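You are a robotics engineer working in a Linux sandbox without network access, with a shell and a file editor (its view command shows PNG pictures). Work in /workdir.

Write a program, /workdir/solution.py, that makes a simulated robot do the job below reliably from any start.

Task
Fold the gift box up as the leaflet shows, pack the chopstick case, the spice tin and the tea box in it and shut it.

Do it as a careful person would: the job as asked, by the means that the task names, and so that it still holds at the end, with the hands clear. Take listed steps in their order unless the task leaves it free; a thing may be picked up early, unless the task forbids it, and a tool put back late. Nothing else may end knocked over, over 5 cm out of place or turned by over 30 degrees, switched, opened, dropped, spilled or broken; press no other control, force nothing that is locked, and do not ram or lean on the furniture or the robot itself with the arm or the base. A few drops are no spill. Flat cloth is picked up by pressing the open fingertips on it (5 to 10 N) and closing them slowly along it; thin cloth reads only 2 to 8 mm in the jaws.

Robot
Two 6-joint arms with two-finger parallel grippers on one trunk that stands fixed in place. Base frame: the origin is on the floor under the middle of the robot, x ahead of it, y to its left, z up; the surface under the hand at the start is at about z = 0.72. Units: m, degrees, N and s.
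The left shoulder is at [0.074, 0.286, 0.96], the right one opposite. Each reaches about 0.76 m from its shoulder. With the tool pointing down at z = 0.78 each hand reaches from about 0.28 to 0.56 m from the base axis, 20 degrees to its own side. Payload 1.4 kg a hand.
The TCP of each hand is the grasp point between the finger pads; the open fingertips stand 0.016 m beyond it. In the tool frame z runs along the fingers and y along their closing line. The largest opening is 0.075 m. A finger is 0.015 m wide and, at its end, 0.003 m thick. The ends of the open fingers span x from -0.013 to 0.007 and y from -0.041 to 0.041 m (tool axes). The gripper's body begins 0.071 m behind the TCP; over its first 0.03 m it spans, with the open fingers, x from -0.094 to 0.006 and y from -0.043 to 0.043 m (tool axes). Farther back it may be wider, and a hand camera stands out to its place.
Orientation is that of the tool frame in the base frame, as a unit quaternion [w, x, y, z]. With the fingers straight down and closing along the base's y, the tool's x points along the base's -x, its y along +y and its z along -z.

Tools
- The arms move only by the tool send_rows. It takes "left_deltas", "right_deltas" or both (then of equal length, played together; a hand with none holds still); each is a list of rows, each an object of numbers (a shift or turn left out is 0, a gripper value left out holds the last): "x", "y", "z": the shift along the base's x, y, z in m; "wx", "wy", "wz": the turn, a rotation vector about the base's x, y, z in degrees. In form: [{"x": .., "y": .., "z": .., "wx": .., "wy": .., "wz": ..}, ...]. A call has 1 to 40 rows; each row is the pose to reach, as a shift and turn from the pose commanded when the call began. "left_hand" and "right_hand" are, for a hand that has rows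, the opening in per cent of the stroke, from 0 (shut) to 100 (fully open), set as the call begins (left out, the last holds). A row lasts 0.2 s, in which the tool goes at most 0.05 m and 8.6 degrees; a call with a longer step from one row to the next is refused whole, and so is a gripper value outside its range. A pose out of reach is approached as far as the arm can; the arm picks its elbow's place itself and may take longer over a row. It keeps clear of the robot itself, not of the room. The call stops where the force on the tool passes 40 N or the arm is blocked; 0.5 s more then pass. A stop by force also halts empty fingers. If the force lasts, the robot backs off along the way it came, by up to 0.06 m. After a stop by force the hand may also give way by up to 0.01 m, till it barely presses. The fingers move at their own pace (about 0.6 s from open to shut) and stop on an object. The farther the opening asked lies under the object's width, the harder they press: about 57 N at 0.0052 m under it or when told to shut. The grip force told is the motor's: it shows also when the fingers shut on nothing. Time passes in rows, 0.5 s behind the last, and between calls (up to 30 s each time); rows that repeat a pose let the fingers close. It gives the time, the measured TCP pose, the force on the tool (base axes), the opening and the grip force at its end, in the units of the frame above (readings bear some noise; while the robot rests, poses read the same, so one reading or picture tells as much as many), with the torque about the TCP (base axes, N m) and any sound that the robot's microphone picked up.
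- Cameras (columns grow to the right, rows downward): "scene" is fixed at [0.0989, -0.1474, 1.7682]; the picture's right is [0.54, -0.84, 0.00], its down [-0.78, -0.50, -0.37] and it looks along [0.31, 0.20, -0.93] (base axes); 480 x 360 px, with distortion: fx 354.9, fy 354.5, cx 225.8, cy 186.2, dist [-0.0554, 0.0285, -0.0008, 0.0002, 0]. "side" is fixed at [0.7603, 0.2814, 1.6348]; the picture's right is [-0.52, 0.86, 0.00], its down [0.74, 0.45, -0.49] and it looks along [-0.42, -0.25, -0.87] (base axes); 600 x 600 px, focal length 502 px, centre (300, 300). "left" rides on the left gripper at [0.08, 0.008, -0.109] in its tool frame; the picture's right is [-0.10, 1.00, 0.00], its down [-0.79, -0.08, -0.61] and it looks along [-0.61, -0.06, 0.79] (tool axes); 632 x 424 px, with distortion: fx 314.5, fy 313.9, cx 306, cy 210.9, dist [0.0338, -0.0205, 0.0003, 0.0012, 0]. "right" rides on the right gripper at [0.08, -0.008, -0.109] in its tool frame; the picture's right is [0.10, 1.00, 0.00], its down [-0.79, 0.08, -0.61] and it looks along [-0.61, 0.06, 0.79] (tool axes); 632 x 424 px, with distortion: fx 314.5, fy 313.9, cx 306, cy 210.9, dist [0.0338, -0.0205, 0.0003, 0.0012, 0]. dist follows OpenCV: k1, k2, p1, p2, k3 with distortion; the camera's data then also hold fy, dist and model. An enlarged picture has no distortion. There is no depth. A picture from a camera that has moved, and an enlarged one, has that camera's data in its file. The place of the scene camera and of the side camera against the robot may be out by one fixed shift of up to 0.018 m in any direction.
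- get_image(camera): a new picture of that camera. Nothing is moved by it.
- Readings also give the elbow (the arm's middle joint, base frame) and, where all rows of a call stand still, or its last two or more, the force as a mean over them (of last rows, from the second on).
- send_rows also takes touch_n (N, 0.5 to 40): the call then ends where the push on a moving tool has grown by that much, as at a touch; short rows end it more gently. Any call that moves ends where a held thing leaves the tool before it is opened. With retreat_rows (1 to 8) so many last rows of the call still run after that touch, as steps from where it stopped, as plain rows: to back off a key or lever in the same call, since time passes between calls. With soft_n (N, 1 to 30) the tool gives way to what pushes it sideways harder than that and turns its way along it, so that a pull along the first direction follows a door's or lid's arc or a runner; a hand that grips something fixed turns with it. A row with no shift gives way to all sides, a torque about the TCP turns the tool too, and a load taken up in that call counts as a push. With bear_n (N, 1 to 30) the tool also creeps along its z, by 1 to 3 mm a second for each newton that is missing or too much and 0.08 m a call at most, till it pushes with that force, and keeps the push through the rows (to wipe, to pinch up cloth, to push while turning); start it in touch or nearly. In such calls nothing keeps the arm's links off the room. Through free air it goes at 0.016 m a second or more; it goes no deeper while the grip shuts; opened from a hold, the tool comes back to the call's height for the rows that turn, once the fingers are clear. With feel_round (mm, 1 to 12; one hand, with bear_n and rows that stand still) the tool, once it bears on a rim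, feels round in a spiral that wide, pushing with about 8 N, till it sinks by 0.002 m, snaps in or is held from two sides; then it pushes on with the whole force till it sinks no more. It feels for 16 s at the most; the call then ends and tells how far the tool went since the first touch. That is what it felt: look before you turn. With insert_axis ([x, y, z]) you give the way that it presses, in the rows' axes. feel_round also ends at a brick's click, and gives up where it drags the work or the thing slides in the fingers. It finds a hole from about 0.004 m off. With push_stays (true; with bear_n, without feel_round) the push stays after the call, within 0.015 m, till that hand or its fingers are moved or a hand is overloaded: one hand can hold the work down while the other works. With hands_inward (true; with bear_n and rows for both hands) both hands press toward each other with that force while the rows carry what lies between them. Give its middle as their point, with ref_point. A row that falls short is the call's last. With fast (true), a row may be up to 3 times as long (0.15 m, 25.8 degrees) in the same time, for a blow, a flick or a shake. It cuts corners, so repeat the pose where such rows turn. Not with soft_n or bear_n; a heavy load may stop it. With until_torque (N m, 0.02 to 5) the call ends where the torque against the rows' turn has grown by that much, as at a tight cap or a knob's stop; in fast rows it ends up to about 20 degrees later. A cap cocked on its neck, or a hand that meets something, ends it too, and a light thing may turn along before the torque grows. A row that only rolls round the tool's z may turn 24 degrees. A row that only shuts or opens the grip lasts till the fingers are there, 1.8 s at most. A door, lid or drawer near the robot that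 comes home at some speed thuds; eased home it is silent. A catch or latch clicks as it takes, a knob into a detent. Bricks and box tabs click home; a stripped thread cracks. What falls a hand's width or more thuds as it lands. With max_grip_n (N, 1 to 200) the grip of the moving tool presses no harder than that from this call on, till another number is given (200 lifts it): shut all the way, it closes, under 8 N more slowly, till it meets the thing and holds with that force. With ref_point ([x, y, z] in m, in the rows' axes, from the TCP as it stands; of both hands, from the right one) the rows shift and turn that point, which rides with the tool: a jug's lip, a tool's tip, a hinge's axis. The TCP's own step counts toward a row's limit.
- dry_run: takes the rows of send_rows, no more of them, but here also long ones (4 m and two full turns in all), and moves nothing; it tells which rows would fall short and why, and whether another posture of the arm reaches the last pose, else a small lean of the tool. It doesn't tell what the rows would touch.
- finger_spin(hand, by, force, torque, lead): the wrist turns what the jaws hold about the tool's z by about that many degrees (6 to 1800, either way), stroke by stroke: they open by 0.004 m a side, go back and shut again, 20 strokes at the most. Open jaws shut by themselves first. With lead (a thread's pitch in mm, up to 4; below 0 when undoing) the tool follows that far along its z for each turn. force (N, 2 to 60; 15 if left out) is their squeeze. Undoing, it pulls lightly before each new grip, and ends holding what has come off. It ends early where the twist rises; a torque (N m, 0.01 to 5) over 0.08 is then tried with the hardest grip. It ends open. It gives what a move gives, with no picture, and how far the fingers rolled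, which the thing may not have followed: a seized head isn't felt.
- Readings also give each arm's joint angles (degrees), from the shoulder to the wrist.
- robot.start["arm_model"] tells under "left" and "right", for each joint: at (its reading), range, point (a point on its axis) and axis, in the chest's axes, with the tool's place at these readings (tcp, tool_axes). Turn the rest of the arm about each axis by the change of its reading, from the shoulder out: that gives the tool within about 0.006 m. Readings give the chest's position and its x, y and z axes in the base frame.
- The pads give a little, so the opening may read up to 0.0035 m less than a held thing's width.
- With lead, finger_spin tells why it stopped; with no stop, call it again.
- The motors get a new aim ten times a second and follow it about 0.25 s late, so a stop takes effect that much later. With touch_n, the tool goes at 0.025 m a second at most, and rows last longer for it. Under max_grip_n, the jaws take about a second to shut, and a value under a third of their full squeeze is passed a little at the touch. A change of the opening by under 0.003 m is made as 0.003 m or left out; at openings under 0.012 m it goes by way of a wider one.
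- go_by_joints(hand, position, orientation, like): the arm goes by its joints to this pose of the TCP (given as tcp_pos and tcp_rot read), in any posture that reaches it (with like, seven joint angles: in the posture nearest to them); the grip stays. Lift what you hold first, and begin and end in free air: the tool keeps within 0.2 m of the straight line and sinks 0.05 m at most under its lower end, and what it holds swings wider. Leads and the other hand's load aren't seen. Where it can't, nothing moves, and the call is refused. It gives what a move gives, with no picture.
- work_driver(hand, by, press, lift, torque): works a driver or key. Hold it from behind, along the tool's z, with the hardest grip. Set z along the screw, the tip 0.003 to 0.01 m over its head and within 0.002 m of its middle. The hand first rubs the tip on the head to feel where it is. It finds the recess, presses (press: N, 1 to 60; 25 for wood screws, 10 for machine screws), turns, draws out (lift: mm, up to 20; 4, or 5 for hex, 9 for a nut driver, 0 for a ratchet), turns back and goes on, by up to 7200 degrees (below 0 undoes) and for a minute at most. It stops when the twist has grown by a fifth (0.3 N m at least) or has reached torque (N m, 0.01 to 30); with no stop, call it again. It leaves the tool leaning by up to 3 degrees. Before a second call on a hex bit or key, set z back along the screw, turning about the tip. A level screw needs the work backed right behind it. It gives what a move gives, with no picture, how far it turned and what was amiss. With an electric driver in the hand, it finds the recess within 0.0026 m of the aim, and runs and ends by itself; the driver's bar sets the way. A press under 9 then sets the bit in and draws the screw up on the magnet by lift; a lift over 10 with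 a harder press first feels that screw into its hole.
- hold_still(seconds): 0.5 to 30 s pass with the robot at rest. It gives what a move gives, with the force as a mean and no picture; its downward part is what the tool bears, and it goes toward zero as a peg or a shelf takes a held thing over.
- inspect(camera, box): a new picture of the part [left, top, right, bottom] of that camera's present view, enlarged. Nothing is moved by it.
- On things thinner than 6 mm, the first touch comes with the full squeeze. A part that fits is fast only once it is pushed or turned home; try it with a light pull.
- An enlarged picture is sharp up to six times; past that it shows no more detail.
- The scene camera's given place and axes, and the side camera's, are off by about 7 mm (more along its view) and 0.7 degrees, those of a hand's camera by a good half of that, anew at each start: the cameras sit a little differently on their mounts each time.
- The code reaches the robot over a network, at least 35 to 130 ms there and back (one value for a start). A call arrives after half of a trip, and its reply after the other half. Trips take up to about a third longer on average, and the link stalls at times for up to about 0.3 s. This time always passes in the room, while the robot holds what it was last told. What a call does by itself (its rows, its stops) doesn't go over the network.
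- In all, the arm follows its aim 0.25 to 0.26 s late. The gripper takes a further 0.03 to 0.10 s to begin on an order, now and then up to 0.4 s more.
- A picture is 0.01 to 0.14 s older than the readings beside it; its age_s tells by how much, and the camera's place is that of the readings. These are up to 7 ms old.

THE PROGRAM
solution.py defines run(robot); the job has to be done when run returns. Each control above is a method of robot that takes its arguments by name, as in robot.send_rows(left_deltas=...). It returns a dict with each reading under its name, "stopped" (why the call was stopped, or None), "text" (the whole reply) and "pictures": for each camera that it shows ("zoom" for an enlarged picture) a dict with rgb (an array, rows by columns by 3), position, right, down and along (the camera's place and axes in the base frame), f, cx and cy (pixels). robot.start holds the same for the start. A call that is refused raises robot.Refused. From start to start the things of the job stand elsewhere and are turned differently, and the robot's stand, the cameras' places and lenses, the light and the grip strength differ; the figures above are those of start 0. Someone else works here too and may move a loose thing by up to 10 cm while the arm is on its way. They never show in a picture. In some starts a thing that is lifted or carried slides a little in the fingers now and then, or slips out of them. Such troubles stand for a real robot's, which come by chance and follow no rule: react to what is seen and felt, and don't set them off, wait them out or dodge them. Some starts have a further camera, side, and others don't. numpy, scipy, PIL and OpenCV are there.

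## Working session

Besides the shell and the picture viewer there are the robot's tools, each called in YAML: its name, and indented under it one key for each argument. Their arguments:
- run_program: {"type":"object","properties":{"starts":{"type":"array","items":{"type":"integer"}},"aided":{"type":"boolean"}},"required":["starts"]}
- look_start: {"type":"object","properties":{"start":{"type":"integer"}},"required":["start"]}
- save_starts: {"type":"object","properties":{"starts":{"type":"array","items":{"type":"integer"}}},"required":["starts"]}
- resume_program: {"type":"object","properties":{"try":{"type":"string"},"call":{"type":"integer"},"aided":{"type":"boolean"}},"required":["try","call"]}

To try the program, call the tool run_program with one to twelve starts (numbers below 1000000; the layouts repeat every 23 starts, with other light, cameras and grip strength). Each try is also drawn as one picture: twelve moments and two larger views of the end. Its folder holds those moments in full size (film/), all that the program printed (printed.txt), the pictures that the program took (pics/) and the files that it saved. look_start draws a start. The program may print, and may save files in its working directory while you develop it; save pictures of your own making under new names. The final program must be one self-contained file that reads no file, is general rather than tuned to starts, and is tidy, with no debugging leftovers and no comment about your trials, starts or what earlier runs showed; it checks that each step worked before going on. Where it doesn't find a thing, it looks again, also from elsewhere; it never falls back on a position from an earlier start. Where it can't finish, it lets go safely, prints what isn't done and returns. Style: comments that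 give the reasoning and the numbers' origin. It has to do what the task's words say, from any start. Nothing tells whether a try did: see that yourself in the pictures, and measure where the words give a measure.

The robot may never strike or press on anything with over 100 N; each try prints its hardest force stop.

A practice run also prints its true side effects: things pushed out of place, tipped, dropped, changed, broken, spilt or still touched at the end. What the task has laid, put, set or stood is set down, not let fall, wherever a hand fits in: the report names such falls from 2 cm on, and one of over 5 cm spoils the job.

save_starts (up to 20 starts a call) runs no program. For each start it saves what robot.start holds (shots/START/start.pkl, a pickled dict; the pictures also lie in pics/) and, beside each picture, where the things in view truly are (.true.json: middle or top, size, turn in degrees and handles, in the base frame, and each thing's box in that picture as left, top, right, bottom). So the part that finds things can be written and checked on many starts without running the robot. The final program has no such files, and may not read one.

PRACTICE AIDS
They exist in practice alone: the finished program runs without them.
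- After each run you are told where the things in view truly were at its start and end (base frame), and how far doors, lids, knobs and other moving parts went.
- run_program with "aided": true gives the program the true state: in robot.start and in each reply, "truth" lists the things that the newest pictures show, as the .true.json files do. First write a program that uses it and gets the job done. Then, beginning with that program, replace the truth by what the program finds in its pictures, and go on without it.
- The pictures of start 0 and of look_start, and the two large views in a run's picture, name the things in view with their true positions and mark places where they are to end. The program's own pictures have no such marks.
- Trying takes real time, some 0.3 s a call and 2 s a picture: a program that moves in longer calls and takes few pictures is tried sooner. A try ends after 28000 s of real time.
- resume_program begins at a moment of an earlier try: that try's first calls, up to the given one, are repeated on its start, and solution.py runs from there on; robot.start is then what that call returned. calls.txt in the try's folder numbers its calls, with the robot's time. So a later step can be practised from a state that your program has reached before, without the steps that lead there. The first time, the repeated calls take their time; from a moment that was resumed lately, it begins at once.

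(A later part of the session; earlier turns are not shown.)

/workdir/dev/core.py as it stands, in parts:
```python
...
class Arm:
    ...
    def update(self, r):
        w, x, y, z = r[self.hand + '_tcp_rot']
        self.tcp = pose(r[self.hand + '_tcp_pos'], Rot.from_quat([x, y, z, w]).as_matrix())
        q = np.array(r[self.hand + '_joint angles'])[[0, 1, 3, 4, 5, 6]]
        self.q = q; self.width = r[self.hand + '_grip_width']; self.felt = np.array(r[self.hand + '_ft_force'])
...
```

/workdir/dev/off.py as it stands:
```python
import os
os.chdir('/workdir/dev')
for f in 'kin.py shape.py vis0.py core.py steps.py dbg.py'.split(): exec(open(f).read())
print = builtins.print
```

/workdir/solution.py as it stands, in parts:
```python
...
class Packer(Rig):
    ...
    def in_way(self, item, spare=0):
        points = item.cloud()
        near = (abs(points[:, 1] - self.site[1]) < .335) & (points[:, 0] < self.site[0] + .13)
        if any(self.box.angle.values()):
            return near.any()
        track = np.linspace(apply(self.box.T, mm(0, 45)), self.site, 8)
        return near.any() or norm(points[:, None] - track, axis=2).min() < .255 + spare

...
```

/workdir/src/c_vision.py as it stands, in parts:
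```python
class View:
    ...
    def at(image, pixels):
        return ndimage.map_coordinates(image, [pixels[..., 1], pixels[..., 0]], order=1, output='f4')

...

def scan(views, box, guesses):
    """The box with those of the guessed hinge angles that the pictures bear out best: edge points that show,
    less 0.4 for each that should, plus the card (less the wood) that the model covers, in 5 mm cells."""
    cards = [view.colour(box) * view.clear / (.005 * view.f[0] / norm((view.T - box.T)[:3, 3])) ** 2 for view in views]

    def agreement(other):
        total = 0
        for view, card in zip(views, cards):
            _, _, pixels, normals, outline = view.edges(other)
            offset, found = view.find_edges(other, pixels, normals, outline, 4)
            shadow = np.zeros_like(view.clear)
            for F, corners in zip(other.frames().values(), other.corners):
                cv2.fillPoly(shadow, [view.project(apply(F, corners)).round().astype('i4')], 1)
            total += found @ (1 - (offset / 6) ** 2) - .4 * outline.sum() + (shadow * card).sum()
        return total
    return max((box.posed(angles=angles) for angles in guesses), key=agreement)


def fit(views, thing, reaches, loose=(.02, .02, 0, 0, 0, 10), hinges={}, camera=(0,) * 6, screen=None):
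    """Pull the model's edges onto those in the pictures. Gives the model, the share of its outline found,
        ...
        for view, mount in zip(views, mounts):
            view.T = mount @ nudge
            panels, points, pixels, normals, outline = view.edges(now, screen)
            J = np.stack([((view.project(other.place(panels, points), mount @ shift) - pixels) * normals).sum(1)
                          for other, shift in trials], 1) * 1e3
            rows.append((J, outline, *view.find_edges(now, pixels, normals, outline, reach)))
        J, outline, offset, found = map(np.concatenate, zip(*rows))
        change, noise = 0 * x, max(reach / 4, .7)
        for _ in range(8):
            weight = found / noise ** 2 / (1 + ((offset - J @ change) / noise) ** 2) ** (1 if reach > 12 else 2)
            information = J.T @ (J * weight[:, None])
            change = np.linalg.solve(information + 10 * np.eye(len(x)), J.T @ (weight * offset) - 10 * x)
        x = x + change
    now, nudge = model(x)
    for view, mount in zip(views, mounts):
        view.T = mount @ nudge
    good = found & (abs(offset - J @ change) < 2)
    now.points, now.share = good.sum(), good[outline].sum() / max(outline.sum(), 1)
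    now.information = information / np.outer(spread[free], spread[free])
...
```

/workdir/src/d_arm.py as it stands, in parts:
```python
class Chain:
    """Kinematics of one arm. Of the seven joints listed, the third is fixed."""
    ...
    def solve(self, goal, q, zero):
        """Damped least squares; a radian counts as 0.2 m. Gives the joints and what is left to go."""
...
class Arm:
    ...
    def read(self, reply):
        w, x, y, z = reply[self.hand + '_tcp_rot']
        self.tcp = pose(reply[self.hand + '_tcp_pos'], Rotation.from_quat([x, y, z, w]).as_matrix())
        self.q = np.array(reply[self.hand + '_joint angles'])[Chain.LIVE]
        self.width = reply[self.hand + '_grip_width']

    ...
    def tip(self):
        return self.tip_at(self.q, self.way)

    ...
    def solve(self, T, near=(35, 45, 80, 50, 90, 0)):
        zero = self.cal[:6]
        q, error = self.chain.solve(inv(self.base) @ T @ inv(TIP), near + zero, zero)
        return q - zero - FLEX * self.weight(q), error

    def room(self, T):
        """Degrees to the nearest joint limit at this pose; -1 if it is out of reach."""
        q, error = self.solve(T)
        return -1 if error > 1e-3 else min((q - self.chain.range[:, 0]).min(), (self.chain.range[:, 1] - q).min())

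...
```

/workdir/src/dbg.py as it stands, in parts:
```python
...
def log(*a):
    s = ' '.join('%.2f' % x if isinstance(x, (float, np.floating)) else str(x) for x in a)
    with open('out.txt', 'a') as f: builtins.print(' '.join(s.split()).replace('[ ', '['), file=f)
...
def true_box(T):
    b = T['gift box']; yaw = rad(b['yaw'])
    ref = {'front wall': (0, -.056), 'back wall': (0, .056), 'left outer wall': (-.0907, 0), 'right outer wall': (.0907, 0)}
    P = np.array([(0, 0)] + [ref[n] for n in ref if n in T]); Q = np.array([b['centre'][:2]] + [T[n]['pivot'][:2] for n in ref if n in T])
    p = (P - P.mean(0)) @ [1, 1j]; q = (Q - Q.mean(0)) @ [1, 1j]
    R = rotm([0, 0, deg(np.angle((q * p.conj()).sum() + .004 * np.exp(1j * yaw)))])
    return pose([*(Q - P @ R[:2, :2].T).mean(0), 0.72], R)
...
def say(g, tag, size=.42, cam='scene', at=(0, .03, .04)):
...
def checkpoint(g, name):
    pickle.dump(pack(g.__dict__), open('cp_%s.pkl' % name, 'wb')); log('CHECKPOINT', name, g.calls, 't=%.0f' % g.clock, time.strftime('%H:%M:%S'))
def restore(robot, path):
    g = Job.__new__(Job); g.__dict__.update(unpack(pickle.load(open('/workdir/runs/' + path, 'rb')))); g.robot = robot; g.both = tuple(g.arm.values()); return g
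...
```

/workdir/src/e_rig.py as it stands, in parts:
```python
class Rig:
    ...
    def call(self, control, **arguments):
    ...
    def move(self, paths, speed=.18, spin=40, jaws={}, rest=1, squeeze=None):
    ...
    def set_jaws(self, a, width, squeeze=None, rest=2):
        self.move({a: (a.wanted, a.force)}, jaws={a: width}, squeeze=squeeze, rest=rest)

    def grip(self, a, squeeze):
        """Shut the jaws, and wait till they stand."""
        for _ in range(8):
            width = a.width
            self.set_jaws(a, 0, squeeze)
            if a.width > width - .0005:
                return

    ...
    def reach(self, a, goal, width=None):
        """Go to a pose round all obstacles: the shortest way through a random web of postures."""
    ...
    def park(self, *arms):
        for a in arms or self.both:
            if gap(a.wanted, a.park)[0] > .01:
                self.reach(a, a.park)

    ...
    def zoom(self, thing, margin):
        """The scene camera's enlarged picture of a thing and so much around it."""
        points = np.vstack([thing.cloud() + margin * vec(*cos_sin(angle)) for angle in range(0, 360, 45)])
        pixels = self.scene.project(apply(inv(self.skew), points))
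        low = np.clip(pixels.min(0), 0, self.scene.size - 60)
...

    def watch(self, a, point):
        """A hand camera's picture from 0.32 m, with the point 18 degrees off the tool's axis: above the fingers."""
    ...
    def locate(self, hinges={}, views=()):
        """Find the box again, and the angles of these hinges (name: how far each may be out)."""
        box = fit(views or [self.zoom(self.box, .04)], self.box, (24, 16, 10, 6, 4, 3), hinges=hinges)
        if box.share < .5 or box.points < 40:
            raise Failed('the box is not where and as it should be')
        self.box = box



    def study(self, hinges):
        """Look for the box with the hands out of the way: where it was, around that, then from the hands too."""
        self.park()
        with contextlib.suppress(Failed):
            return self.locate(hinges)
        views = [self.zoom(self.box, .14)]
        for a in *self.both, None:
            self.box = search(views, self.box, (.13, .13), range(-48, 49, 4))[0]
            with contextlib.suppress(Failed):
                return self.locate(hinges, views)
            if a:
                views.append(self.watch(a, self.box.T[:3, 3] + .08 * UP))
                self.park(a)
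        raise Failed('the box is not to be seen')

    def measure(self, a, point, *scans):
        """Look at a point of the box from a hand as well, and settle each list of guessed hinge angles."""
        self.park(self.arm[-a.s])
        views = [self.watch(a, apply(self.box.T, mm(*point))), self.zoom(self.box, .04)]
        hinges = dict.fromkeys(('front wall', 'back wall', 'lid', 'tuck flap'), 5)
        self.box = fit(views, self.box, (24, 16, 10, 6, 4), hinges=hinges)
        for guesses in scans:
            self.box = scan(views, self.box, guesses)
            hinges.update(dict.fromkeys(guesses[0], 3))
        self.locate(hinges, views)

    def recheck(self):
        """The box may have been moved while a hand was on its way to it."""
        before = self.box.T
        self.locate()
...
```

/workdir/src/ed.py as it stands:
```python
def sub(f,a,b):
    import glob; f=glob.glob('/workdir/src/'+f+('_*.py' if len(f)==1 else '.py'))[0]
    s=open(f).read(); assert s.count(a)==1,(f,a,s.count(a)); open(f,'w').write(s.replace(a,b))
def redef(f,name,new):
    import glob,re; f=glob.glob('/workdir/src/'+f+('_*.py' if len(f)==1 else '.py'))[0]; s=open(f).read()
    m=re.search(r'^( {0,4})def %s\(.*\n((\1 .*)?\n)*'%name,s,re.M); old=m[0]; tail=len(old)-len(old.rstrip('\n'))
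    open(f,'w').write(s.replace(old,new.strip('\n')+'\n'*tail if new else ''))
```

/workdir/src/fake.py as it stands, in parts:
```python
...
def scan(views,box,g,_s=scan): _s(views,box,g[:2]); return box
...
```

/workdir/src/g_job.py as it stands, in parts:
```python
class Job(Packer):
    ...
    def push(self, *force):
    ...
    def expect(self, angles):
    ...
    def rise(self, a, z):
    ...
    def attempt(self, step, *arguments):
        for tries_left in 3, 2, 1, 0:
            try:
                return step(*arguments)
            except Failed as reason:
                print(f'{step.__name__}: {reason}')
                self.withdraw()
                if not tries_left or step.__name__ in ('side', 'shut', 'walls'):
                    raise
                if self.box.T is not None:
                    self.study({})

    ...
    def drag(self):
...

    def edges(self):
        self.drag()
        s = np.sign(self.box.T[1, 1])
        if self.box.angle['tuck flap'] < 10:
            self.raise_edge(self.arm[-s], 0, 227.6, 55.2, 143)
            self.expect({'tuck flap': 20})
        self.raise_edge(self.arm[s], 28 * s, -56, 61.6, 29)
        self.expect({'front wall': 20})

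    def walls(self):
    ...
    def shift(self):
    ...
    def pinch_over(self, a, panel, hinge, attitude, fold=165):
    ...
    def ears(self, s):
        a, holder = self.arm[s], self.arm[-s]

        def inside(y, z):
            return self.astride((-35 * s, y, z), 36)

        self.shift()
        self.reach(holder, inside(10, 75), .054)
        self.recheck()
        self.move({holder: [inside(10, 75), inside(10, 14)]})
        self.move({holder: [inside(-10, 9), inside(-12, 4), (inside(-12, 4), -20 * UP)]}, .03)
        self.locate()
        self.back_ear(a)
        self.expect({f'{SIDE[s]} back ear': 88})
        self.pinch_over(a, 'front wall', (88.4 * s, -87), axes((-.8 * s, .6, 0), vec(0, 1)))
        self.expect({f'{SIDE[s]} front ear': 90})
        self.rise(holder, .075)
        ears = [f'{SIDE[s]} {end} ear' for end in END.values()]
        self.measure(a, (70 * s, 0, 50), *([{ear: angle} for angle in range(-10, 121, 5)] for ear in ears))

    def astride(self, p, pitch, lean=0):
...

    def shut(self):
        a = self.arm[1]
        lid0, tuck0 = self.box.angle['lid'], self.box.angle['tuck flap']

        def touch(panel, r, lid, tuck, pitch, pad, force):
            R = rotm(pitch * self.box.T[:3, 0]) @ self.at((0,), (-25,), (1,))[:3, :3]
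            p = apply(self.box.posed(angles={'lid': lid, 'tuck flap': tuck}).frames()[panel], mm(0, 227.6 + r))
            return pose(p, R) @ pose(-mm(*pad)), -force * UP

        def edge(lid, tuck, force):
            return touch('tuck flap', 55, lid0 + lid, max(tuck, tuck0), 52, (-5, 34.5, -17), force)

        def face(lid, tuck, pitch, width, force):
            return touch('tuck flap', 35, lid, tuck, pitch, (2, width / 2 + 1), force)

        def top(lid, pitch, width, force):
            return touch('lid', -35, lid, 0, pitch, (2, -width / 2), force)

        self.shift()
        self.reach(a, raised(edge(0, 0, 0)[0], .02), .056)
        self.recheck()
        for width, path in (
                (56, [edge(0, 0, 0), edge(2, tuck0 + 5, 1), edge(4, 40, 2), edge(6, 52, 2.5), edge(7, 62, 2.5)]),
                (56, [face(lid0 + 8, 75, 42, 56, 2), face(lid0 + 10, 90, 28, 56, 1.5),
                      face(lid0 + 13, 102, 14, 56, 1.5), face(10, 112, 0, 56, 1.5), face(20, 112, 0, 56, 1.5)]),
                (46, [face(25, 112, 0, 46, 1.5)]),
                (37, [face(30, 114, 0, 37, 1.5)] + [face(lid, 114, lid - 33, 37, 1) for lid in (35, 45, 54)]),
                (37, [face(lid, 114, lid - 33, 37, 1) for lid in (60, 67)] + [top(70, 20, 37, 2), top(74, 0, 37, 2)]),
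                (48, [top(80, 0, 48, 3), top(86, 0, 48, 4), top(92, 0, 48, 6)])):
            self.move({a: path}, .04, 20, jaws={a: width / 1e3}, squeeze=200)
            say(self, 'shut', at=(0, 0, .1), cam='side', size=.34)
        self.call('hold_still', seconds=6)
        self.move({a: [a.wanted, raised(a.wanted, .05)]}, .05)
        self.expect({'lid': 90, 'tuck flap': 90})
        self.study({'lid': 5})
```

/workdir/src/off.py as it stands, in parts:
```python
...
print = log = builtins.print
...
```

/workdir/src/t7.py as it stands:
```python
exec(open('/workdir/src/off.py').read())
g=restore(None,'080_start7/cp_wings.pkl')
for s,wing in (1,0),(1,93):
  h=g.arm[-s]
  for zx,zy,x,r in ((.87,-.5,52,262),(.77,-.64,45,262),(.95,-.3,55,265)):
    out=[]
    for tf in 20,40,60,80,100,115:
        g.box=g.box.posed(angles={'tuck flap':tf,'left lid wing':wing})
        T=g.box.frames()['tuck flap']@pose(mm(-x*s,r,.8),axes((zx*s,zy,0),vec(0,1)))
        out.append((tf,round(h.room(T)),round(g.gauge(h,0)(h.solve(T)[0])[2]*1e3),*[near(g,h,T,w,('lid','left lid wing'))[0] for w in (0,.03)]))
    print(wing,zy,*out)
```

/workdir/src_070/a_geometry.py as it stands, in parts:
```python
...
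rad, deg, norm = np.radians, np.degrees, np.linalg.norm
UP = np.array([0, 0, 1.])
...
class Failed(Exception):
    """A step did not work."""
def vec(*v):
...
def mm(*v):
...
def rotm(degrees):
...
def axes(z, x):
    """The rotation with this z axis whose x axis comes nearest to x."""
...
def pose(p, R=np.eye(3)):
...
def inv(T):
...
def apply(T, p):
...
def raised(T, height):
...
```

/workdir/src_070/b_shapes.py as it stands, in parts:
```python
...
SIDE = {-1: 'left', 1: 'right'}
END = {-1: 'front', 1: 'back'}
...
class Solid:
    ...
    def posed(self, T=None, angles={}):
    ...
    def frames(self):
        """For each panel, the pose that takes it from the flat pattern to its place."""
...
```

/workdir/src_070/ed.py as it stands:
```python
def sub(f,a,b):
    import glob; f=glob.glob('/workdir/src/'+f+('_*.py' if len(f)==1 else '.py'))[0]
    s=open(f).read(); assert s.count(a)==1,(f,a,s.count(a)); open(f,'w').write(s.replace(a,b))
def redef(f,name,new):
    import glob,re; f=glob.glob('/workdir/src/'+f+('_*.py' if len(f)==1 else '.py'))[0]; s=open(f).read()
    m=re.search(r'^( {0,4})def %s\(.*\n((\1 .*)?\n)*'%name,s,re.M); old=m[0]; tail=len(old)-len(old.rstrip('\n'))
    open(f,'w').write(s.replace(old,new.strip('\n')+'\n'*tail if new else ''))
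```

```bash
cd /workdir
cat > src/x2.py <<'E'
def raise_edge(self, lifter, x, hinge, length, variant):
        holder, out, camera = self.arm[-lifter.s], vec(0, np.sign(hinge)), vec(-np.sign(self.box.T[1, 1]))
        def finger(r, z, lean=10):
            return self.at(vec(x, hinge, z) + (r + 3) * out, lean * out - 6 * camera, camera - .1 * out, (4,))
        def force(outward, up):
            return self.push(*outward * out + up * UP)
        def tell(tag):
            self.zoom(self.box, 0); E = inv(B0) @ true_box(self.true); R = self.box.T[:3, :3].T
            log(tag, 'blank %.1f' % (apply(E, mm(x, hinge)) - mm(x, hinge))[1].__mul__(1e3), 'H', apply(inv(self.box.T), holder.tip[:3, 3])[1:] * 1e3 - (hold, 0), (R @ holder.felt)[1:].round(),
                'L', apply(inv(self.box.T), lifter.tip[:3, 3])[1:] * 1e3 + (117.6, 0), (R @ lifter.felt)[1:].round(), 'fw %.0f' % self.true.get('front wall', {}).get('now', -99))
        for hold, lean in variant:
            def held(shift, z):
                return self.at(vec(x, hold, z) + shift * out, lean * out, camera)
            self.reach(holder, held(0, 15), 0)
            self.reach(lifter, finger(length + 5, 20), 0)
            self.locate(); B0 = true_box(self.seen); log('---', hold, lean)
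            foot = finger(length + 5, 0)
            self.move({holder: [held(0, 2), (held(0, 2), force(0, -7))], lifter: [foot, (foot, force(0, -8))]}, .03); tell('down')
            self.move({holder: (held(8, 2), force(7, -9))}, .015); tell('drag')
            self.move({holder: (held(8, 2), force(14, -20))}); tell('hard')
            self.move({lifter: (foot, force(-13, -8))}); tell('push')
            self.move({holder: (held(5, 2), force(0, -10)), lifter: [lifter.wanted, finger(length + 15, 40)]}, .06)
            self.rise(holder, .02)
@guarded
def run(robot):
    import glob
    q = np.array(robot.start['left_joint angles'])[Chain.LIVE]
    g = min((restore(robot, '076_start%d/cp_drag.pkl' % n) for n in (0, 2, 5)), key=lambda g: norm(g.arm[-1].q - q))
    s = np.sign(g.box.T[1, 1])
    raise_edge(g, g.arm[s], 28 * s, -56, 61.6, ((29, 40), (29, 40), (87, 40), (87, 15), (29, 20), (143, 0)))
E
src/b x2.py
```

```text
(no output)
```

resume_program:
  try: "076_start0"
  call: 108
  aided: true

```text
start 0: the program ran to its end; ended at 327 s after 89 calls; force stops 0; side effects: none; picture: runs/081_start0/film.png
truly, at the start (base frame, m): gift box middle [0.45, -0.078, 0.721], turned 14.0 degrees; chopstick case middle [0.241, 0.301, 0.728], turned 122.0 degrees; gift box inside top [0.449, -0.075, 0.722], turned 14.0 degrees; spice tin middle [0.323, -0.272, 0.729], turned -18.0 degrees; tea box middle [0.417, -0.412, 0.729], turned -19.0 degrees; gift box left lid wing middle [0.306, 0.066, 0.721], turned to 0.0 degrees (shut 90.0, open 0.0); gift box left back ear middle [0.32, -0.022, 0.721], turned to 0.0 degrees (shut 90.0, open 0.0); gift box lid middle [0.409, 0.09, 0.721], turned to -0.0 degrees (shut 90.0, open 0.0); gift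 box left front ear middle [0.36, -0.188, 0.721], turned to -0.0 degrees (shut 90.0, open 0.0); gift box left wall top middle [0.299, -0.115, 0.721], turned to 0.0 degrees (shut 90.0, open 0.0); gift box left outer wall middle [0.331, -0.107, 0.721], turned to -0.0 degrees (shut 90.0, open 0.0); gift box back wall middle [0.429, 0.006, 0.721], turned to -0.0 degrees (shut 90.0, open 0.0); gift box left inner wall middle [0.267, -0.123, 0.721], turned to 0.0 degrees (shut 90.0, open 0.0); gift box tuck flap middle [0.389, 0.17, 0.721], turned to -0.0 degrees (shut 90.0, open 0.0); gift box front wall middle [0.471, -0.163, 0.721], turned to 0.0 degrees (shut 90.0, open 0.0); gift box right lid wing middle [0.512, 0.116, 0.721], turned to 0.0 degrees (shut 90.0, open 0.0)
truly, at the end (base frame, m): gift box middle [0.414, -0.059, 0.721], turned 7.0 degrees; chopstick case middle [0.363, 0.37, 0.728], turned -180.0 degrees; gift box inside top [0.413, -0.055, 0.722], turned 7.0 degrees; spice tin middle [0.539, -0.368, 0.729], turned 0.0 degrees; tea box middle [0.417, -0.412, 0.729], turned -19.0 degrees; gift box tuck flap middle [0.383, 0.195, 0.721], turned to 0.0 degrees (shut 90.0, open 0.0); gift box left front ear middle [0.311, -0.158, 0.721], turned to 0.0 degrees (shut 90.0, open 0.0)
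truly, parts that move: gift box left lid wing turns from 90 (shut) to 0 (open) degrees: 0 at the start, 0 to 0 on the way, 0 at the end; gift box left back ear turns from 90 (shut) to 0 (open) degrees: 0 at the start, 0 to 0 on the way, 0 at the end; gift box lid turns from 90 (shut) to 0 (open) degrees: -0 at the start, -0 to -0 on the way, 0 at the end; gift box left front ear turns from 90 (shut) to 0 (open) degrees: -0 at the start, -0 to -0 on the way, 0 at the end; gift box left wall top turns from 90 (shut) to 0 (open) degrees: 0 at the start, 0 to 0 on the way, 0 at the end; gift box left outer wall turns from 90 (shut) to 0 (open) degrees: -0 at the start, -0 to -0 on the way, 0 at the end; gift box back wall turns from 90 (shut) to 0 (open) degrees: -0 at the start, -0 to -0 on the way, -0 at the end; gift box left inner wall turns from 90 (shut) to 0 (open) degrees: 0 at the start, 0 to 0 on the way, 0 at the end
```

```bash
cd /workdir && src/l locate
```

```text
== 081_start0
--- 29 40
down blank -0.3 H [2.5 1.8] [5. 15.] L [-7.4 0.5] [2. 10.] fw 0
drag blank -3.8 H [-12. 2.2] [7. 11.] L [-7.1 0.5] [1. 12.] fw -0
hard blank -3.8 H [-13.9 0.5] [11. 20.] L [-7.1 0.5] [0. 11.] fw 0
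push blank -3.8 H [-13.9 0.5] [11. 20.] L [-0. 1.1] [-11. 14.] fw -0
--- 29 40
down blank -0.4 H [1.3 1.8] [5. 11.] L [-9. 0.2] [-0. 10.] fw 0
drag blank -5.7 H [-11.7 2. ] [7. 11.] L [-9.1 0.2] [1. 11.] fw 0
hard blank -5.7 H [-12.7 0.6] [13. 21.] L [-9. 0.2] [0. 10.] fw 0
push blank -5.7 H [-12.7 0.6] [13. 21.] L [-1.7 0.4] [-11. 10.] fw 0
--- 87 40
down blank 0.0 H [-0.4 2.2] [3. 10.] L [-10.1 0.5] [1. 12.] fw 0
drag blank -6.0 H [-13. 2.5] [7. 11.] L [-10.1 0.5] [1. 11.] fw -0
hard blank -6.0 H [-13.7 0.4] [12. 22.] L [-10.1 0.5] [1. 12.] fw -0
push blank -6.0 H [-14. 0.7] [13. 21.] L [-3. 0.6] [-10. 14.] fw -0
--- 87 15
down blank 0.0 H [2. 1.7] [0. 11.] L [-5.9 -0.1] [0. 12.] fw -0
drag blank -2.1 H [-9.2 3. ] [6. 10.] L [-6.4 0.6] [1. 12.] fw -0
hard blank -2.1 H [-10.7 1.2] [13. 20.] L [-6.5 -0.1] [0. 9.] fw -0
push blank -2.1 H [-10.6 1.4] [14. 21.] L [0.7 0.5] [-10. 11.] fw -0
--- 29 20
down blank -0.3 H [1.4 2.1] [4. 9.] L [-10. 0.5] [-0. 11.] fw 0
drag blank -6.2 H [-13.6 2.6] [8. 10.] L [-10. 0.5] [-0. 10.] fw 0
hard blank -6.2 H [-15.1 0.8] [14. 19.] L [-9.8 0.8] [-1. 10.] fw 0
push blank -6.2 H [-15.5 1.2] [13. 20.] L [-1.7 0.3] [-11. 11.] fw 0
--- 143 0
down blank 0.0 H [-0.1 2.1] [5. 9.] L [-6.8 0.1] [2. 11.] fw 0
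drag blank -3.2 H [-14.1 2.4] [8. 9.] L [-7.1 -0.2] [2. 12.] fw 0
hard blank -3.2 H [-17. 1.] [13. 18.] L [-7.1 -0.2] [2. 10.] fw 0
push blank -3.2 H [-17. 1.] [11. 18.] L [0.6 0.3] [-10. 13.] fw 0
```

```bash
cd /workdir
python3 src/t7.py; grep -n "twist" -A22 dev/e*.py | grep -v "^--" | sed -n 1,40p | cut -c1-200
```

```text
0 -0.5 (20, 12, 117, 29, 31) (40, 14, 121, 24, 24) (60, 18, 119, 18, 16) (80, 14, 98, 12, 7) (100, -1, 87, -99, -99) (115, -1, 99, -99, -99)
0 -0.64 (20, 12, 120, 34, 37) (40, 13, 125, 32, 35) (60, 17, 124, 31, 30) (80, 13, 76, 23, 21) (100, -1, 70, -99, -99) (115, -1, 84, -99, -99)
0 -0.3 (20, 7, 111, 13, 17) (40, 11, 113, 7, 9) (60, 17, 111, 4, 1) (80, 16, 105, 3, -7) (100, -1, 97, -99, -99) (115, -1, 96, -99, -99)
93 -0.5 (20, 12, 117, 29, 32) (40, 14, 121, 28, 27) (60, 18, 119, 25, 15) (80, 14, 98, 14, 4) (100, -1, 87, -99, -99) (115, -1, 99, -99, -99)
93 -0.64 (20, 12, 120, 34, 37) (40, 13, 125, 32, 30) (60, 17, 124, 27, 20) (80, 13, 76, 19, 7) (100, -1, 70, -99, -99) (115, -1, 84, -99, -99)
93 -0.3 (20, 7, 111, 23, 27) (40, 11, 113, 22, 22) (60, 17, 111, 21, 13) (80, 16, 105, 12, 1) (100, -1, 97, -99, -99) (115, -1, 96, -99, -99)
```

```bash
cd /workdir && cp -r src src_080 && cat > /tmp/e.py <<'E'
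exec(open('/workdir/src/ed.py').read())
redef('g','raise_edge','''
    def raise_edge(self, lifter, panel, x, hinge, length):
        holder, out, camera = self.arm[-lifter.s], vec(0, np.sign(hinge)), vec(-np.sign(self.box.T[1, 1]))

        def finger(r, z):
            return self.at(vec(x, hinge, z) + (r + 3) * out, 10 * out - 6 * camera, camera - .1 * out, (4,))

        def held(shift, z):
            return self.at(vec(x, hinge, z) + (shift - 85) * out, 40 * out, camera)

        def force(outward, up):
            return self.push(*outward * out + up * UP)

        for press in 13, 13, 15, 11, 13:
            self.reach(holder, held(0, 15), 0)
            self.reach(lifter, finger(length + 5, 20), 0)
            self.recheck()
            foot = finger(length + 5, 0)
            self.move({holder: [held(0, 2), (held(0, 2), force(0, -7))], lifter: [foot, (foot, force(0, -8))]}, .03)
            self.move({holder: [(held(8, 2), force(7, -9)), (held(8, 2), force(press - 1, -22))]}, .015)
            self.move({lifter: [(foot, force(-press, up)) for up in (-8, -6, -4, -2, 0)]})
            self.move({lifter: [(finger(length * c + 4, length * n + 1), force(-press * c, 2 - press * n))
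                                for c, n in map(cos_sin, (*range(0, 24, 2), 33, 44, 55))]}, .03)
            say(self, 'lifted')
            self.move({holder: (held(8, 2), force(0, -10)), lifter: [lifter.wanted, finger(length + 15, length)]}, .06)
            self.rise(holder, .02)
            self.measure(lifter, (0, hinge), {panel: range(0, 71, 5)})
            if self.box.angle[panel] > 14:
                return
        raise Failed(f'the {panel} slips off the finger')
''')
redef('g','edges','''
    def edges(self):
        self.drag()
        s = np.sign(self.box.T[1, 1])
        if self.box.angle['tuck flap'] < 14:
            self.raise_edge(self.arm[-s], 'tuck flap', 0, 227.6, 55.2)
        if self.box.angle['front wall'] < 14:
            self.raise_edge(self.arm[s], 'front wall', 28 * s, -56, 61.6)
''')
sub('g','''        for _ in range(8):
            self.locate()
''','''        for _ in range(8):
            self.study()
''')
sub('g','self.study({})','self.study()')
sub('e','def study(self, hinges):','def study(self, hinges={}):')
sub('e','''        self.box = box



''','''        self.box = box

''')
sub('f','if any(self.box.angle.values()):',"if self.box.angle['back wall'] > 45:")
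sub('g','''        ears = [f'{SIDE[s]} {end} ear' for end in END.values()]
        self.measure(a, (70 * s, 0, 50), *([{ear: angle} for angle in range(-10, 121, 5)] for ear in ears))
''','''        self.measure(a, (70 * s, 0, 50), *({f'{SIDE[s]} {end} ear': range(-10, 121, 5)} for end in END.values()))
''')
redef('e','measure','''
    def measure(self, a, point, *scans):
        """Look at a point of the box from a hand as well. Each scan gives hinges and the angles that they may have."""
        self.park(self.arm[-a.s])
        views = [self.watch(a, apply(self.box.T, mm(*point))), self.zoom(self.box, .04)]
        hinges = {name: 5 for name in ('front wall', 'back wall', 'lid', 'tuck flap') if self.box.angle[name]}
        self.box = fit(views, self.box, (24, 16, 10, 6, 4), hinges=hinges)
        for ranges in scans:
            self.box = scan(views, self.box, ranges)
            hinges.update(dict.fromkeys(ranges, 3))
        self.locate(hinges, views)
''')
sub('c','def scan(views, box, guesses):','def scan(views, box, ranges):')
sub('c','''    return max((box.posed(angles=angles) for angles in guesses), key=agreement)''',
'''    guesses = (dict(zip(ranges, angles)) for angles in itertools.product(*ranges.values()))
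    return max((box.posed(angles=angles) for angles in guesses), key=agreement)''')
redef('g','wing','''
    def on_tuck(self, a, back=0, angles={}):
        frame = self.box.posed(angles=angles).frames()['tuck flap']
        return frame @ pose(mm(48 * a.s, 262, .8), axes((-.8 * a.s, -.6, 0), vec(0, 1))) @ pose(-back * UP)

    def hold_tuck(self, a, squeeze):
        self.shift()
        self.reach(a, self.on_tuck(a, .05), .05)
        self.recheck()
        self.move({a: [self.on_tuck(a, .05), self.on_tuck(a)]}, .08)
        self.grip(a, squeeze)

    def wing(self, s):
        a, holder, wing = self.arm[s], self.arm[-s], f'{SIDE[s]} lid wing'
        self.hold_tuck(holder, 20)
        self.move({holder: (holder.wanted, -8 * UP)})
        self.pinch_over(a, 'lid', (82.6 * s, 178), axes((-.94 * s, -.34, 0), vec(0, -1)))
        self.expect({wing: 90})
        self.move({holder: holder.wanted})
        self.set_jaws(holder, .04)
        self.move({holder: self.on_tuck(holder, .05)}, .1)
        self.measure(a, (70 * s, 30, 120), {wing: range(-10, 121, 5)})

    def tuck(self):
        a, path = self.arm[1], []
        self.hold_tuck(a, 45)
        lid, tuck = self.box.angle['lid'], self.box.angle['tuck flap']
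        for angles in np.linspace((lid, tuck), (lid - 8, 105), 18):
            T = self.on_tuck(a, 0, dict(zip(('lid', 'tuck flap'), angles)))
            if a.room(T) < 3:
                break
            path.append((T, -4 * UP))
        self.move({a: path}, spin=25, rest=40)
        say(self, 'twist %s' % angles, at=(0, 0, .1), size=.34)
        self.move({a: [T for T, _ in path[:len(path) // 3:-1]]}, spin=25)
        self.set_jaws(a, .03)
        self.move({a: a.wanted @ pose(-.06 * UP)}, .1)
        self.expect({'tuck flap': 52})
        self.measure(a, (0, 30, 150), {'lid': range(-20, 21, 4), 'tuck flap': range(15, 76, 10)})
        if self.box.angle['tuck flap'] < 40:
            raise Failed('the tuck flap has sprung back')
''')
redef('g','shut','''
    def shut(self):
        a = self.arm[1]

        def touch(panel, r, lid, tuck, pitch, pad, force):
            R = rotm(pitch * self.box.T[:3, 0]) @ self.at((0,), (-25,), (1,))[:3, :3]
            p = apply(self.box.posed(angles={'lid': lid, 'tuck flap': tuck}).frames()[panel], mm(0, 227.6 + r))
            return pose(p, R) @ pose(-mm(2, pad)), -force * UP

        def face(lid, tuck, width, force):
            return touch('tuck flap', 37, lid, tuck, max(lid - 33, 0), width / 2 + 1, force)

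        def top(lid, pitch, width, force):
            return touch('lid', -35, lid, 0, pitch, -width / 2, force)

        self.shift()
        lid0, tuck0 = self.box.angle['lid'], self.box.angle['tuck flap']
        ridge = np.clip(lid0, 20, 45)
        self.reach(a, face(lid0, tuck0 - 25, 56, 0)[0], .056)
        self.recheck()
        for width, path in (
                (56, [face(lid0, tuck0 - 25, 56, 0)] + [face(lid0 + (ridge - lid0) * t ** 3, tuck0 + (112 - tuck0) * t,
                                                             56, min(3 * t, 1.5)) for t in np.linspace(0, .5, 4)]),
                (56, [face(lid0 + (ridge - lid0) * t ** 3, tuck0 + (112 - tuck0) * t,
                                                             56, min(3 * t, 1.5)) for t in np.linspace(.6, 1, 5)]),
                (47, [face(ridge + 5, 112, 47, 1.5)]),
                (38, [face(lid, 116, 38, 1) for lid in np.linspace(ridge + 10, 55, 4)]),
                (38, [face(lid, 116, 38, 1) for lid in (60, 67)] + [top(70, 20, 38, 2), top(74, 0, 38, 2)]),
                (48, [top(80, 0, 48, 3), top(86, 0, 48, 4), top(92, 0, 48, 6)])):
            self.move({a: path}, .04, 20, jaws={a: width / 1e3}, squeeze=200)
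            say(self, 'close', at=(0, 0, .1), cam='side', size=.34)
        self.call('hold_still', seconds=6)
        self.move({a: [a.wanted, raised(a.wanted, .05)]}, .05)
        self.expect({'lid': 90, 'tuck flap': 90})
        self.measure(a, (0, -20, 60), {'lid': range(-10, 91, 5), 'tuck flap': (30, 60, 90)})
        if self.box.angle['lid'] < 86:
            raise Failed('the lid has not stayed shut')
''')
E
python3 /tmp/e.py && cat > src/x2.py <<'E'
SHOW = 'tuck', 'shut'
@guarded
def run(robot):
    g = resume(robot, '080', 'wings')
    g.attempt(g.tuck); checkpoint(g, 'tuck')
    g.attempt(g.shut)
E
cat >> src/dbg.py <<'E'
def resume(robot, run, name):
    import glob
    q = np.r_[robot.start['left_joint angles'], robot.start['right_joint angles']] if 'left_joint angles' in robot.start else None
    if q is None:
        r = robot.hold_still(seconds=.5); q = np.r_[r['left_joint angles'], r['right_joint angles']]
    G = [restore(robot, p[14:]) for p in glob.glob('/workdir/runs/%s_start*/cp_%s.pkl' % (run, name))]
    g = min(G, key=lambda g: norm(np.r_[g.arm[-1].q, g.arm[1].q] - np.delete(q, (2, 9)))); g.calls += 'left_joint angles' not in robot.start; return g
E
sed -i "s/('shut',A('shut'))/('tuck',A('tuck')),('shut',A('shut'))/; s|\"    g = restore(robot, '%s/cp_%s.pkl')\"%tuple(cp)|(\"    g = restore(robot, '%s/cp_%s.pkl')\" if '_' in cp[0] else \"    g = resume(robot, '%s', '%s')\")%tuple(cp)|" src/mk; cat src/fake.py; src/mk 080_start7/wings; src/f 7; cut -c1-150 /tmp/f7/out.txt | head -20
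```

```text
import json
_T={t['name']:t for t in json.load(open('/workdir/shots/%s/pics/000_scene.true.json'%(sys.argv[1:] or [4])[0]))['things']}
_search=search
def search(views,thing,half,*a,**k):
    if isinstance(thing,Item) and half[0]>.2: t=_T[thing.name]; return thing.posed(pose((*t['centre'][:2],TABLE+.018),rotm(t['yaw']*UP))),.8
    return _search(views,thing,half,*a,**k)
Fake.hold_still=Fake.send_rows
Rig.calibrate=lambda g,a:None
@wrap(Rig,'grip')
def _(g,inner,a,*r,**k):
    inner(g,a,*r,**k); f=sys._getframe(2)
    if f.f_code.co_name=='take': a.width=f.f_locals['item'].width
def scan(views,box,g,_s=scan): _s(views,box,g[:2]); return box
Rig.confirm=lambda *a:None
[('run', 1504), ('attempt', 1004), ('tuck', 1355), ('measure', 816), ('scan', 13)] KeyError(slice(None, 2, None)) cpu 3 /tmp/f7
#438 locate 200 0.90 err [410. -12. -91.]
#443 twist [-16.3 99.9] L [-92 -24 292] e[7 3 12] R [49 51 175] e[1 1 1]
[('run', 1504), ('attempt', 1004), ('tuck', 1355), ('measure', 816), ('scan', 13)] KeyError(slice(None, 2, None))
```

```bash
cd /workdir && sed -i 's/^def scan.*/def scan(views,box,g,_s=scan): _s(views,box,{k:list(v)[:2] for k,v in g.items()}); return box.posed(angles={k:20 for k in g if not box.angle[k]})/' src/fake.py && src/f 7 && src/mk && src/f 4 && SHOW=tuck,shut src/mk 080/wings
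```

```text
CHECKPOINT shut 463 t=827 11:20:21 cpu 5 /tmp/f7
CHECKPOINT shut 377 t=0 11:21:29 cpu 68 /tmp/f4
```

resume_program:
  try: "080_start7"
  call: 436
  aided: true

```text
start 7: the program ran to its end; ended at 881 s after 20 calls; force stops 0; side effects: none; picture: runs/082_start7/film.png
truly, at the start (base frame, m): gift box middle [0.429, -0.045, 0.721], turned -125.0 degrees; chopstick case middle [0.494, 0.314, 0.728], turned 161.0 degrees; gift box inside top [0.433, -0.047, 0.722], turned -125.0 degrees; spice tin middle [0.351, -0.319, 0.729], turned 116.0 degrees; tea box middle [0.598, -0.392, 0.729], turned 30.0 degrees; gift box front wall middle [0.358, 0.005, 0.721], turned to 0.0 degrees (shut 90.0, open 0.0); gift box right back ear middle [0.434, -0.186, 0.721], turned to 0.0 degrees (shut 90.0, open 0.0); gift box left front ear middle [0.424, 0.097, 0.721], turned to -0.0 degrees (shut 90.0, open 0.0); gift box right inner wall middle [0.321, -0.199, 0.721], turned to 0.0 degrees (shut 90.0, open 0.0); gift box right lid wing middle [0.511, -0.231, 0.721], turned to 0.0 degrees (shut 90.0, open 0.0); gift box right wall top middle [0.34, -0.172, 0.721], turned to 0.0 degrees (shut 90.0, open 0.0); gift box right outer wall middle [0.359, -0.145, 0.721], turned to -0.0 degrees (shut 90.0, open 0.0); gift box right front ear middle [0.294, -0.089, 0.721], turned to -0.0 degrees (shut 90.0, open 0.0); gift box left outer wall middle [0.499, 0.055, 0.721], turned to -0.0 degrees (shut 90.0, open 0.0); gift box left wall top middle [0.518, 0.082, 0.721], turned to 0.0 degrees (shut 90.0, open 0.0); gift box back wall middle [0.501, -0.095, 0.721], turned to -0.0 degrees (shut 90.0, open 0.0)
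truly, at the end (base frame, m): gift box middle [0.42, 0.004, 0.721], turned -91.0 degrees; chopstick case middle [0.43, 0.001, 0.748], turned 90.0 degrees; gift box inside top [0.424, 0.004, 0.722], turned -91.0 degrees; spice tin middle [0.428, 0.033, 0.731], turned 180.0 degrees; tea box middle [0.428, -0.028, 0.731], turned -2.0 degrees
truly, parts that move: gift box front wall turns from 90 (shut) to 0 (open) degrees: 0 at the start, 0 to 150.4 on the way, 90.6 at the end; gift box right back ear turns from 90 (shut) to 0 (open) degrees: 0 at the start, -2.9 to 161.4 on the way, 89.5 at the end; gift box left front ear turns from 90 (shut) to 0 (open) degrees: -0 at the start, -23 to 169.6 on the way, 89.5 at the end; gift box right inner wall turns from 90 (shut) to 0 (open) degrees: 0 at the start, 0 to 109.6 on the way, 91.2 at the end; gift box right lid wing turns from 90 (shut) to 0 (open) degrees: 0 at the start, 0 to 172 on the way, 95.1 at the end; gift box right wall top turns from 90 (shut) to 0 (open) degrees: 0 at the start, 0 to 102.5 on the way, 88.9 at the end; gift box right outer wall turns from 90 (shut) to 0 (open) degrees: -0 at the start, -0 to 90.4 on the way, 89.6 at the end; gift box right front ear turns from 90 (shut) to 0 (open) degrees: -0 at the start, -23 to 165.2 on the way, 89.5 at the end
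```

```bash
cd /workdir && src/l
```

```text
== 082_start7
#438 locate 128 0.71 err [-0.2 -0.2 -0. ]
#445 twist [-16.3 99.9] L [-94 -25 292] e[5 2 12] R [48 47 174] e[0 -3 -1] w1 | llw=94 lid=-12 rlw=95 tf=94 | box 404 3 -90
#452 locate 368 0.90 err [0.4 -0.2 0.3] fw 90/91 bw 91 lid -7/-7 tf 43/44
CHECKPOINT tuck 452 t=869 11:38:15
shut: the right hand cannot reach
[('run', 1505), ('attempt', 1004), ('shut', 1376), ('reach', 662)] Failed('the right hand cannot reach')
```

```bash
cd /workdir && cat > src/t7.py <<'E'
exec(open('/workdir/src/off.py').read())
for run in '082_start7/cp_tuck.pkl','080_start5/cp_wings.pkl','080_start9/cp_wings.pkl':
  g=restore(None,run); a=g.arm[1]
  def face(lid,tuck,pitch,lean,w=56):
    R = rotm(pitch * g.box.T[:3, 0]) @ g.at((0,), (-lean,), (1,))[:3, :3]
    p = apply(g.box.posed(angles={'lid': lid, 'tuck flap': tuck}).frames()['tuck flap'], mm(0, 227.6 + 37))
    return pose(p, R) @ pose(-mm(2, w/2+1))
  for lean in 25,35,45,55:
    print(lean,[[round(a.room(face(l,t,p,lean))) for l,t in ((-7,25),(-7,50),(-5,80),(20,112))] for p in (0,10,20)], round(a.room(face(67,116,34,lean))), a.solve(face(-7,25,0,lean))[0].round())
print(a.chain.range.T)
E
python3 src/t7.py
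```

```text
25 [[-1, 11, 22, 39], [27, 32, 38, 52], [44, 48, 53, 65]] 50 [ 30.  61.  18.  88.  66. -59.]
35 [[21, 28, 35, 51], [40, 44, 50, 63], [55, 58, 62, 65]] 43 [ 28.  51.  41.  67.  58. -57.]
45 [[36, 41, 48, 49], [51, 52, 53, 54], [57, 57, 58, 60]] 37 [ 25.  43.  59.  52.  49. -56.]
55 [[37, 38, 38, 39], [42, 42, 43, 44], [46, 46, 47, 49]] 34 [ 22.  39.  71.  38.  39. -54.]
25 [[6, 15, 23, 39], [28, 32, 38, 51], [43, 47, 52, 64]] 47 [ 30.  57.  27.  82.  67. -55.]
35 [[23, 28, 35, 50], [39, 43, 49, 62], [54, 57, 62, 64]] 40 [ 27.  46.  51.  65.  57. -55.]
45 [[36, 41, 47, 48], [50, 51, 52, 54], [56, 57, 57, 57]] 34 [ 24.  39.  66.  52.  48. -55.]
55 [[37, 37, 37, 39], [41, 41, 42, 44], [45, 46, 46, 49]] 31 [ 21.  35.  77.  38.  39. -53.]
25 [[9, 17, 25, 41], [30, 35, 41, 54], [46, 49, 54, 66]] 46 [ 31.  56.  29.  79.  68. -52.]
35 [[26, 31, 37, 52], [42, 46, 51, 65], [56, 59, 64, 63]] 38 [ 28.  45.  53.  62.  59. -53.]
45 [[38, 43, 48, 49], [52, 53, 53, 55], [57, 58, 59, 56]] 33 [ 25.  39.  67.  50.  50. -52.]
55 [[38, 39, 39, 40], [42, 43, 43, 45], [46, 47, 48, 50]] 29 [ 22.  35.  78.  36.  40. -51.]
[[-148.  -88.   18.  -88.    2. -118.]
 [ 173.  118.  175.   88.  178.  118.]]
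```

```bash
cd /workdir && cat > /tmp/e.py <<'E'
exec(open('/workdir/src/ed.py').read())
sub('g','self.at((0,), (-25,), (1,))','self.at((0,), (-35,), (1,))')
sub('g','''path[:len(path) // 3:-1]]}, spin=25)
        self.set_jaws(a, .03)''','''path[:9:-1]]}, spin=25)
        self.set_jaws(a, .024)''')
E
python3 /tmp/e.py;  SHOW=tuck,shut src/mk 080_start7/wings; src/f 7; SHOW=tuck,shut src/mk 080/wings
```

```text
CHECKPOINT shut 470 t=827 11:39:03 cpu 5 /tmp/f7
```

resume_program:
  try: "080_start7"
  call: 436
  aided: true

```text
start 7: the program ran to its end; ended at 914 s after 40 calls; force stops 0; side effects: none; picture: runs/083_start7/film.png
truly, at the start (base frame, m): gift box middle [0.429, -0.045, 0.721], turned -125.0 degrees; chopstick case middle [0.494, 0.314, 0.728], turned 161.0 degrees; gift box inside top [0.433, -0.047, 0.722], turned -125.0 degrees; spice tin middle [0.351, -0.319, 0.729], turned 116.0 degrees; tea box middle [0.598, -0.392, 0.729], turned 30.0 degrees; gift box front wall middle [0.358, 0.005, 0.721], turned to 0.0 degrees (shut 90.0, open 0.0); gift box right back ear middle [0.434, -0.186, 0.721], turned to 0.0 degrees (shut 90.0, open 0.0); gift box left front ear middle [0.424, 0.097, 0.721], turned to -0.0 degrees (shut 90.0, open 0.0); gift box right inner wall middle [0.321, -0.199, 0.721], turned to 0.0 degrees (shut 90.0, open 0.0); gift box right lid wing middle [0.511, -0.231, 0.721], turned to 0.0 degrees (shut 90.0, open 0.0); gift box right wall top middle [0.34, -0.172, 0.721], turned to 0.0 degrees (shut 90.0, open 0.0); gift box right outer wall middle [0.359, -0.145, 0.721], turned to -0.0 degrees (shut 90.0, open 0.0); gift box right front ear middle [0.294, -0.089, 0.721], turned to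 -0.0 degrees (shut 90.0, open 0.0); gift box left outer wall middle [0.499, 0.055, 0.721], turned to -0.0 degrees (shut 90.0, open 0.0); gift box left wall top middle [0.518, 0.082, 0.721], turned to 0.0 degrees (shut 90.0, open 0.0); gift box back wall middle [0.501, -0.095, 0.721], turned to -0.0 degrees (shut 90.0, open 0.0)
truly, at the end (base frame, m): gift box middle [0.393, -0.047, 0.721], turned -134.0 degrees; chopstick case middle [0.354, -0.037, 0.748], turned 44.0 degrees; gift box inside top [0.396, -0.05, 0.722], turned -134.0 degrees; spice tin middle [0.372, -0.042, 0.731], turned 136.0 degrees; tea box middle [0.341, -0.081, 0.731], turned -44.0 degrees; gift box right lid wing middle [0.364, -0.131, 0.84], turned to 94.3 degrees (shut 90.0, open 0.0); gift box right wall top middle [0.332, -0.111, 0.783], turned to 88.8 degrees (shut 90.0, open 0.0); gift box right outer wall middle [0.331, -0.113, 0.752], turned to 89.6 degrees (shut 90.0, open 0.0); gift box right inner wall middle [0.334, -0.11, 0.753], turned to 91.6 degrees (shut 90.0, open 0.0); gift box right front ear middle [0.31, -0.09, 0.75], turned to 89.5 degrees (shut 90.0, open 0.0)
truly, parts that move: gift box front wall turns from 90 (shut) to 0 (open) degrees: 0 at the start, 0 to 90.6 on the way, 90.1 at the end; gift box right back ear turns from 90 (shut) to 0 (open) degrees: 0 at the start, 0 to 89.5 on the way, 89.5 at the end; gift box left front ear turns from 90 (shut) to 0 (open) degrees: -0 at the start, -0 to -0 on the way, -0 at the end; gift box right inner wall turns from 90 (shut) to 0 (open) degrees: 0 at the start, 0 to 91.6 on the way, 91.6 at the end; gift box right lid wing turns from 90 (shut) to 0 (open) degrees: 0 at the start, 0 to 95.1 on the way, 94.3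 at the end; gift box right wall top turns from 90 (shut) to 0 (open) degrees: 0 at the start, 0 to 89 on the way, 88.8 at the end; gift box right outer wall turns from 90 (shut) to 0 (open) degrees: -0 at the start, -0 to 89.6 on the way, 89.6 at the end; gift box right front ear turns from 90 (shut) to 0 (open) degrees: -0 at the start, -0 to 89.5 on the way, 89.5 at the end
```

```bash
cd /workdir && src/l; python3 dev/sheet.py 083 4 330 twist close
```

```text
== 083_start7
#438 locate 130 0.71 err [-0.2 -0.2 -0. ]
#445 twist [-16.3 99.9] L [-94 -25 292] e[5 2 12] R [48 49 173] e[0 -1 -1] w1 | llw=94 lwt=88 lid=-13 rlw=95 tf=95 | box 405 3 -90
#452 locate 321 0.93 err [-0.2 -0.6 0.4] fw 89/91 bw 90/90 lid -5/-6 tf 54/56
CHECKPOINT tuck 452 t=869 11:40:27
#454 locate 81 0.72 err [0. -0.9 -0.3]
#456 close R [3 55 178] e[5 1 -2] w56 | liw=93 llw=94 lwt=88 lid=3 rlw=95 tf=80 | box 424 4 -91
#458 close R [2 21 140] e[4 0 -3] w56 | llw=94 lwt=88 lid=2 rlw=95 tf=108 | box 419 4 -91
#460 close R [2 18 138] e[3 9 1] w53 | llw=94 lwt=88 lid=-2 rlw=95 tf=115 | box 407 4 -91
#462 close R [-4 -4 122] e[-3 18 24] w53 | llw=94 lwt=88 lid=19 rlw=95 tf=118 | box 411 10 -91
#464 close R [-17 15 129] e[-16 50 44] w52 | llw=94 lwt=87 lid=10 rlw=95 tf=116 | box 423 21 -94
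!465 stopped in row 3 (right hand): the held thing left the tool; the commanded pose is now the measured one
#467 close R [-12 18 94] e[-11 60 31] w49 | llw=94 lwt=87 lid=46 rlw=95 tf=127 | box 411 18 -93 tilt 25
!469 stopped in row 9 (right hand): the held thing left the tool; the commanded pose is now the measured one
#472 locate 5 0.01 err [-84.5 47.3 43.9] fw 90 bw 89/88 lid 80/-24 tf 30/172
shut: the box is not where and as it should be
[('run', 1505), ('attempt', 1004), ('shut', 1392), ('measure', 818), ('<lambda>', 1419), ('_', 1443), ('locate', 791)] Failed('the box is not where and as it should be')
```

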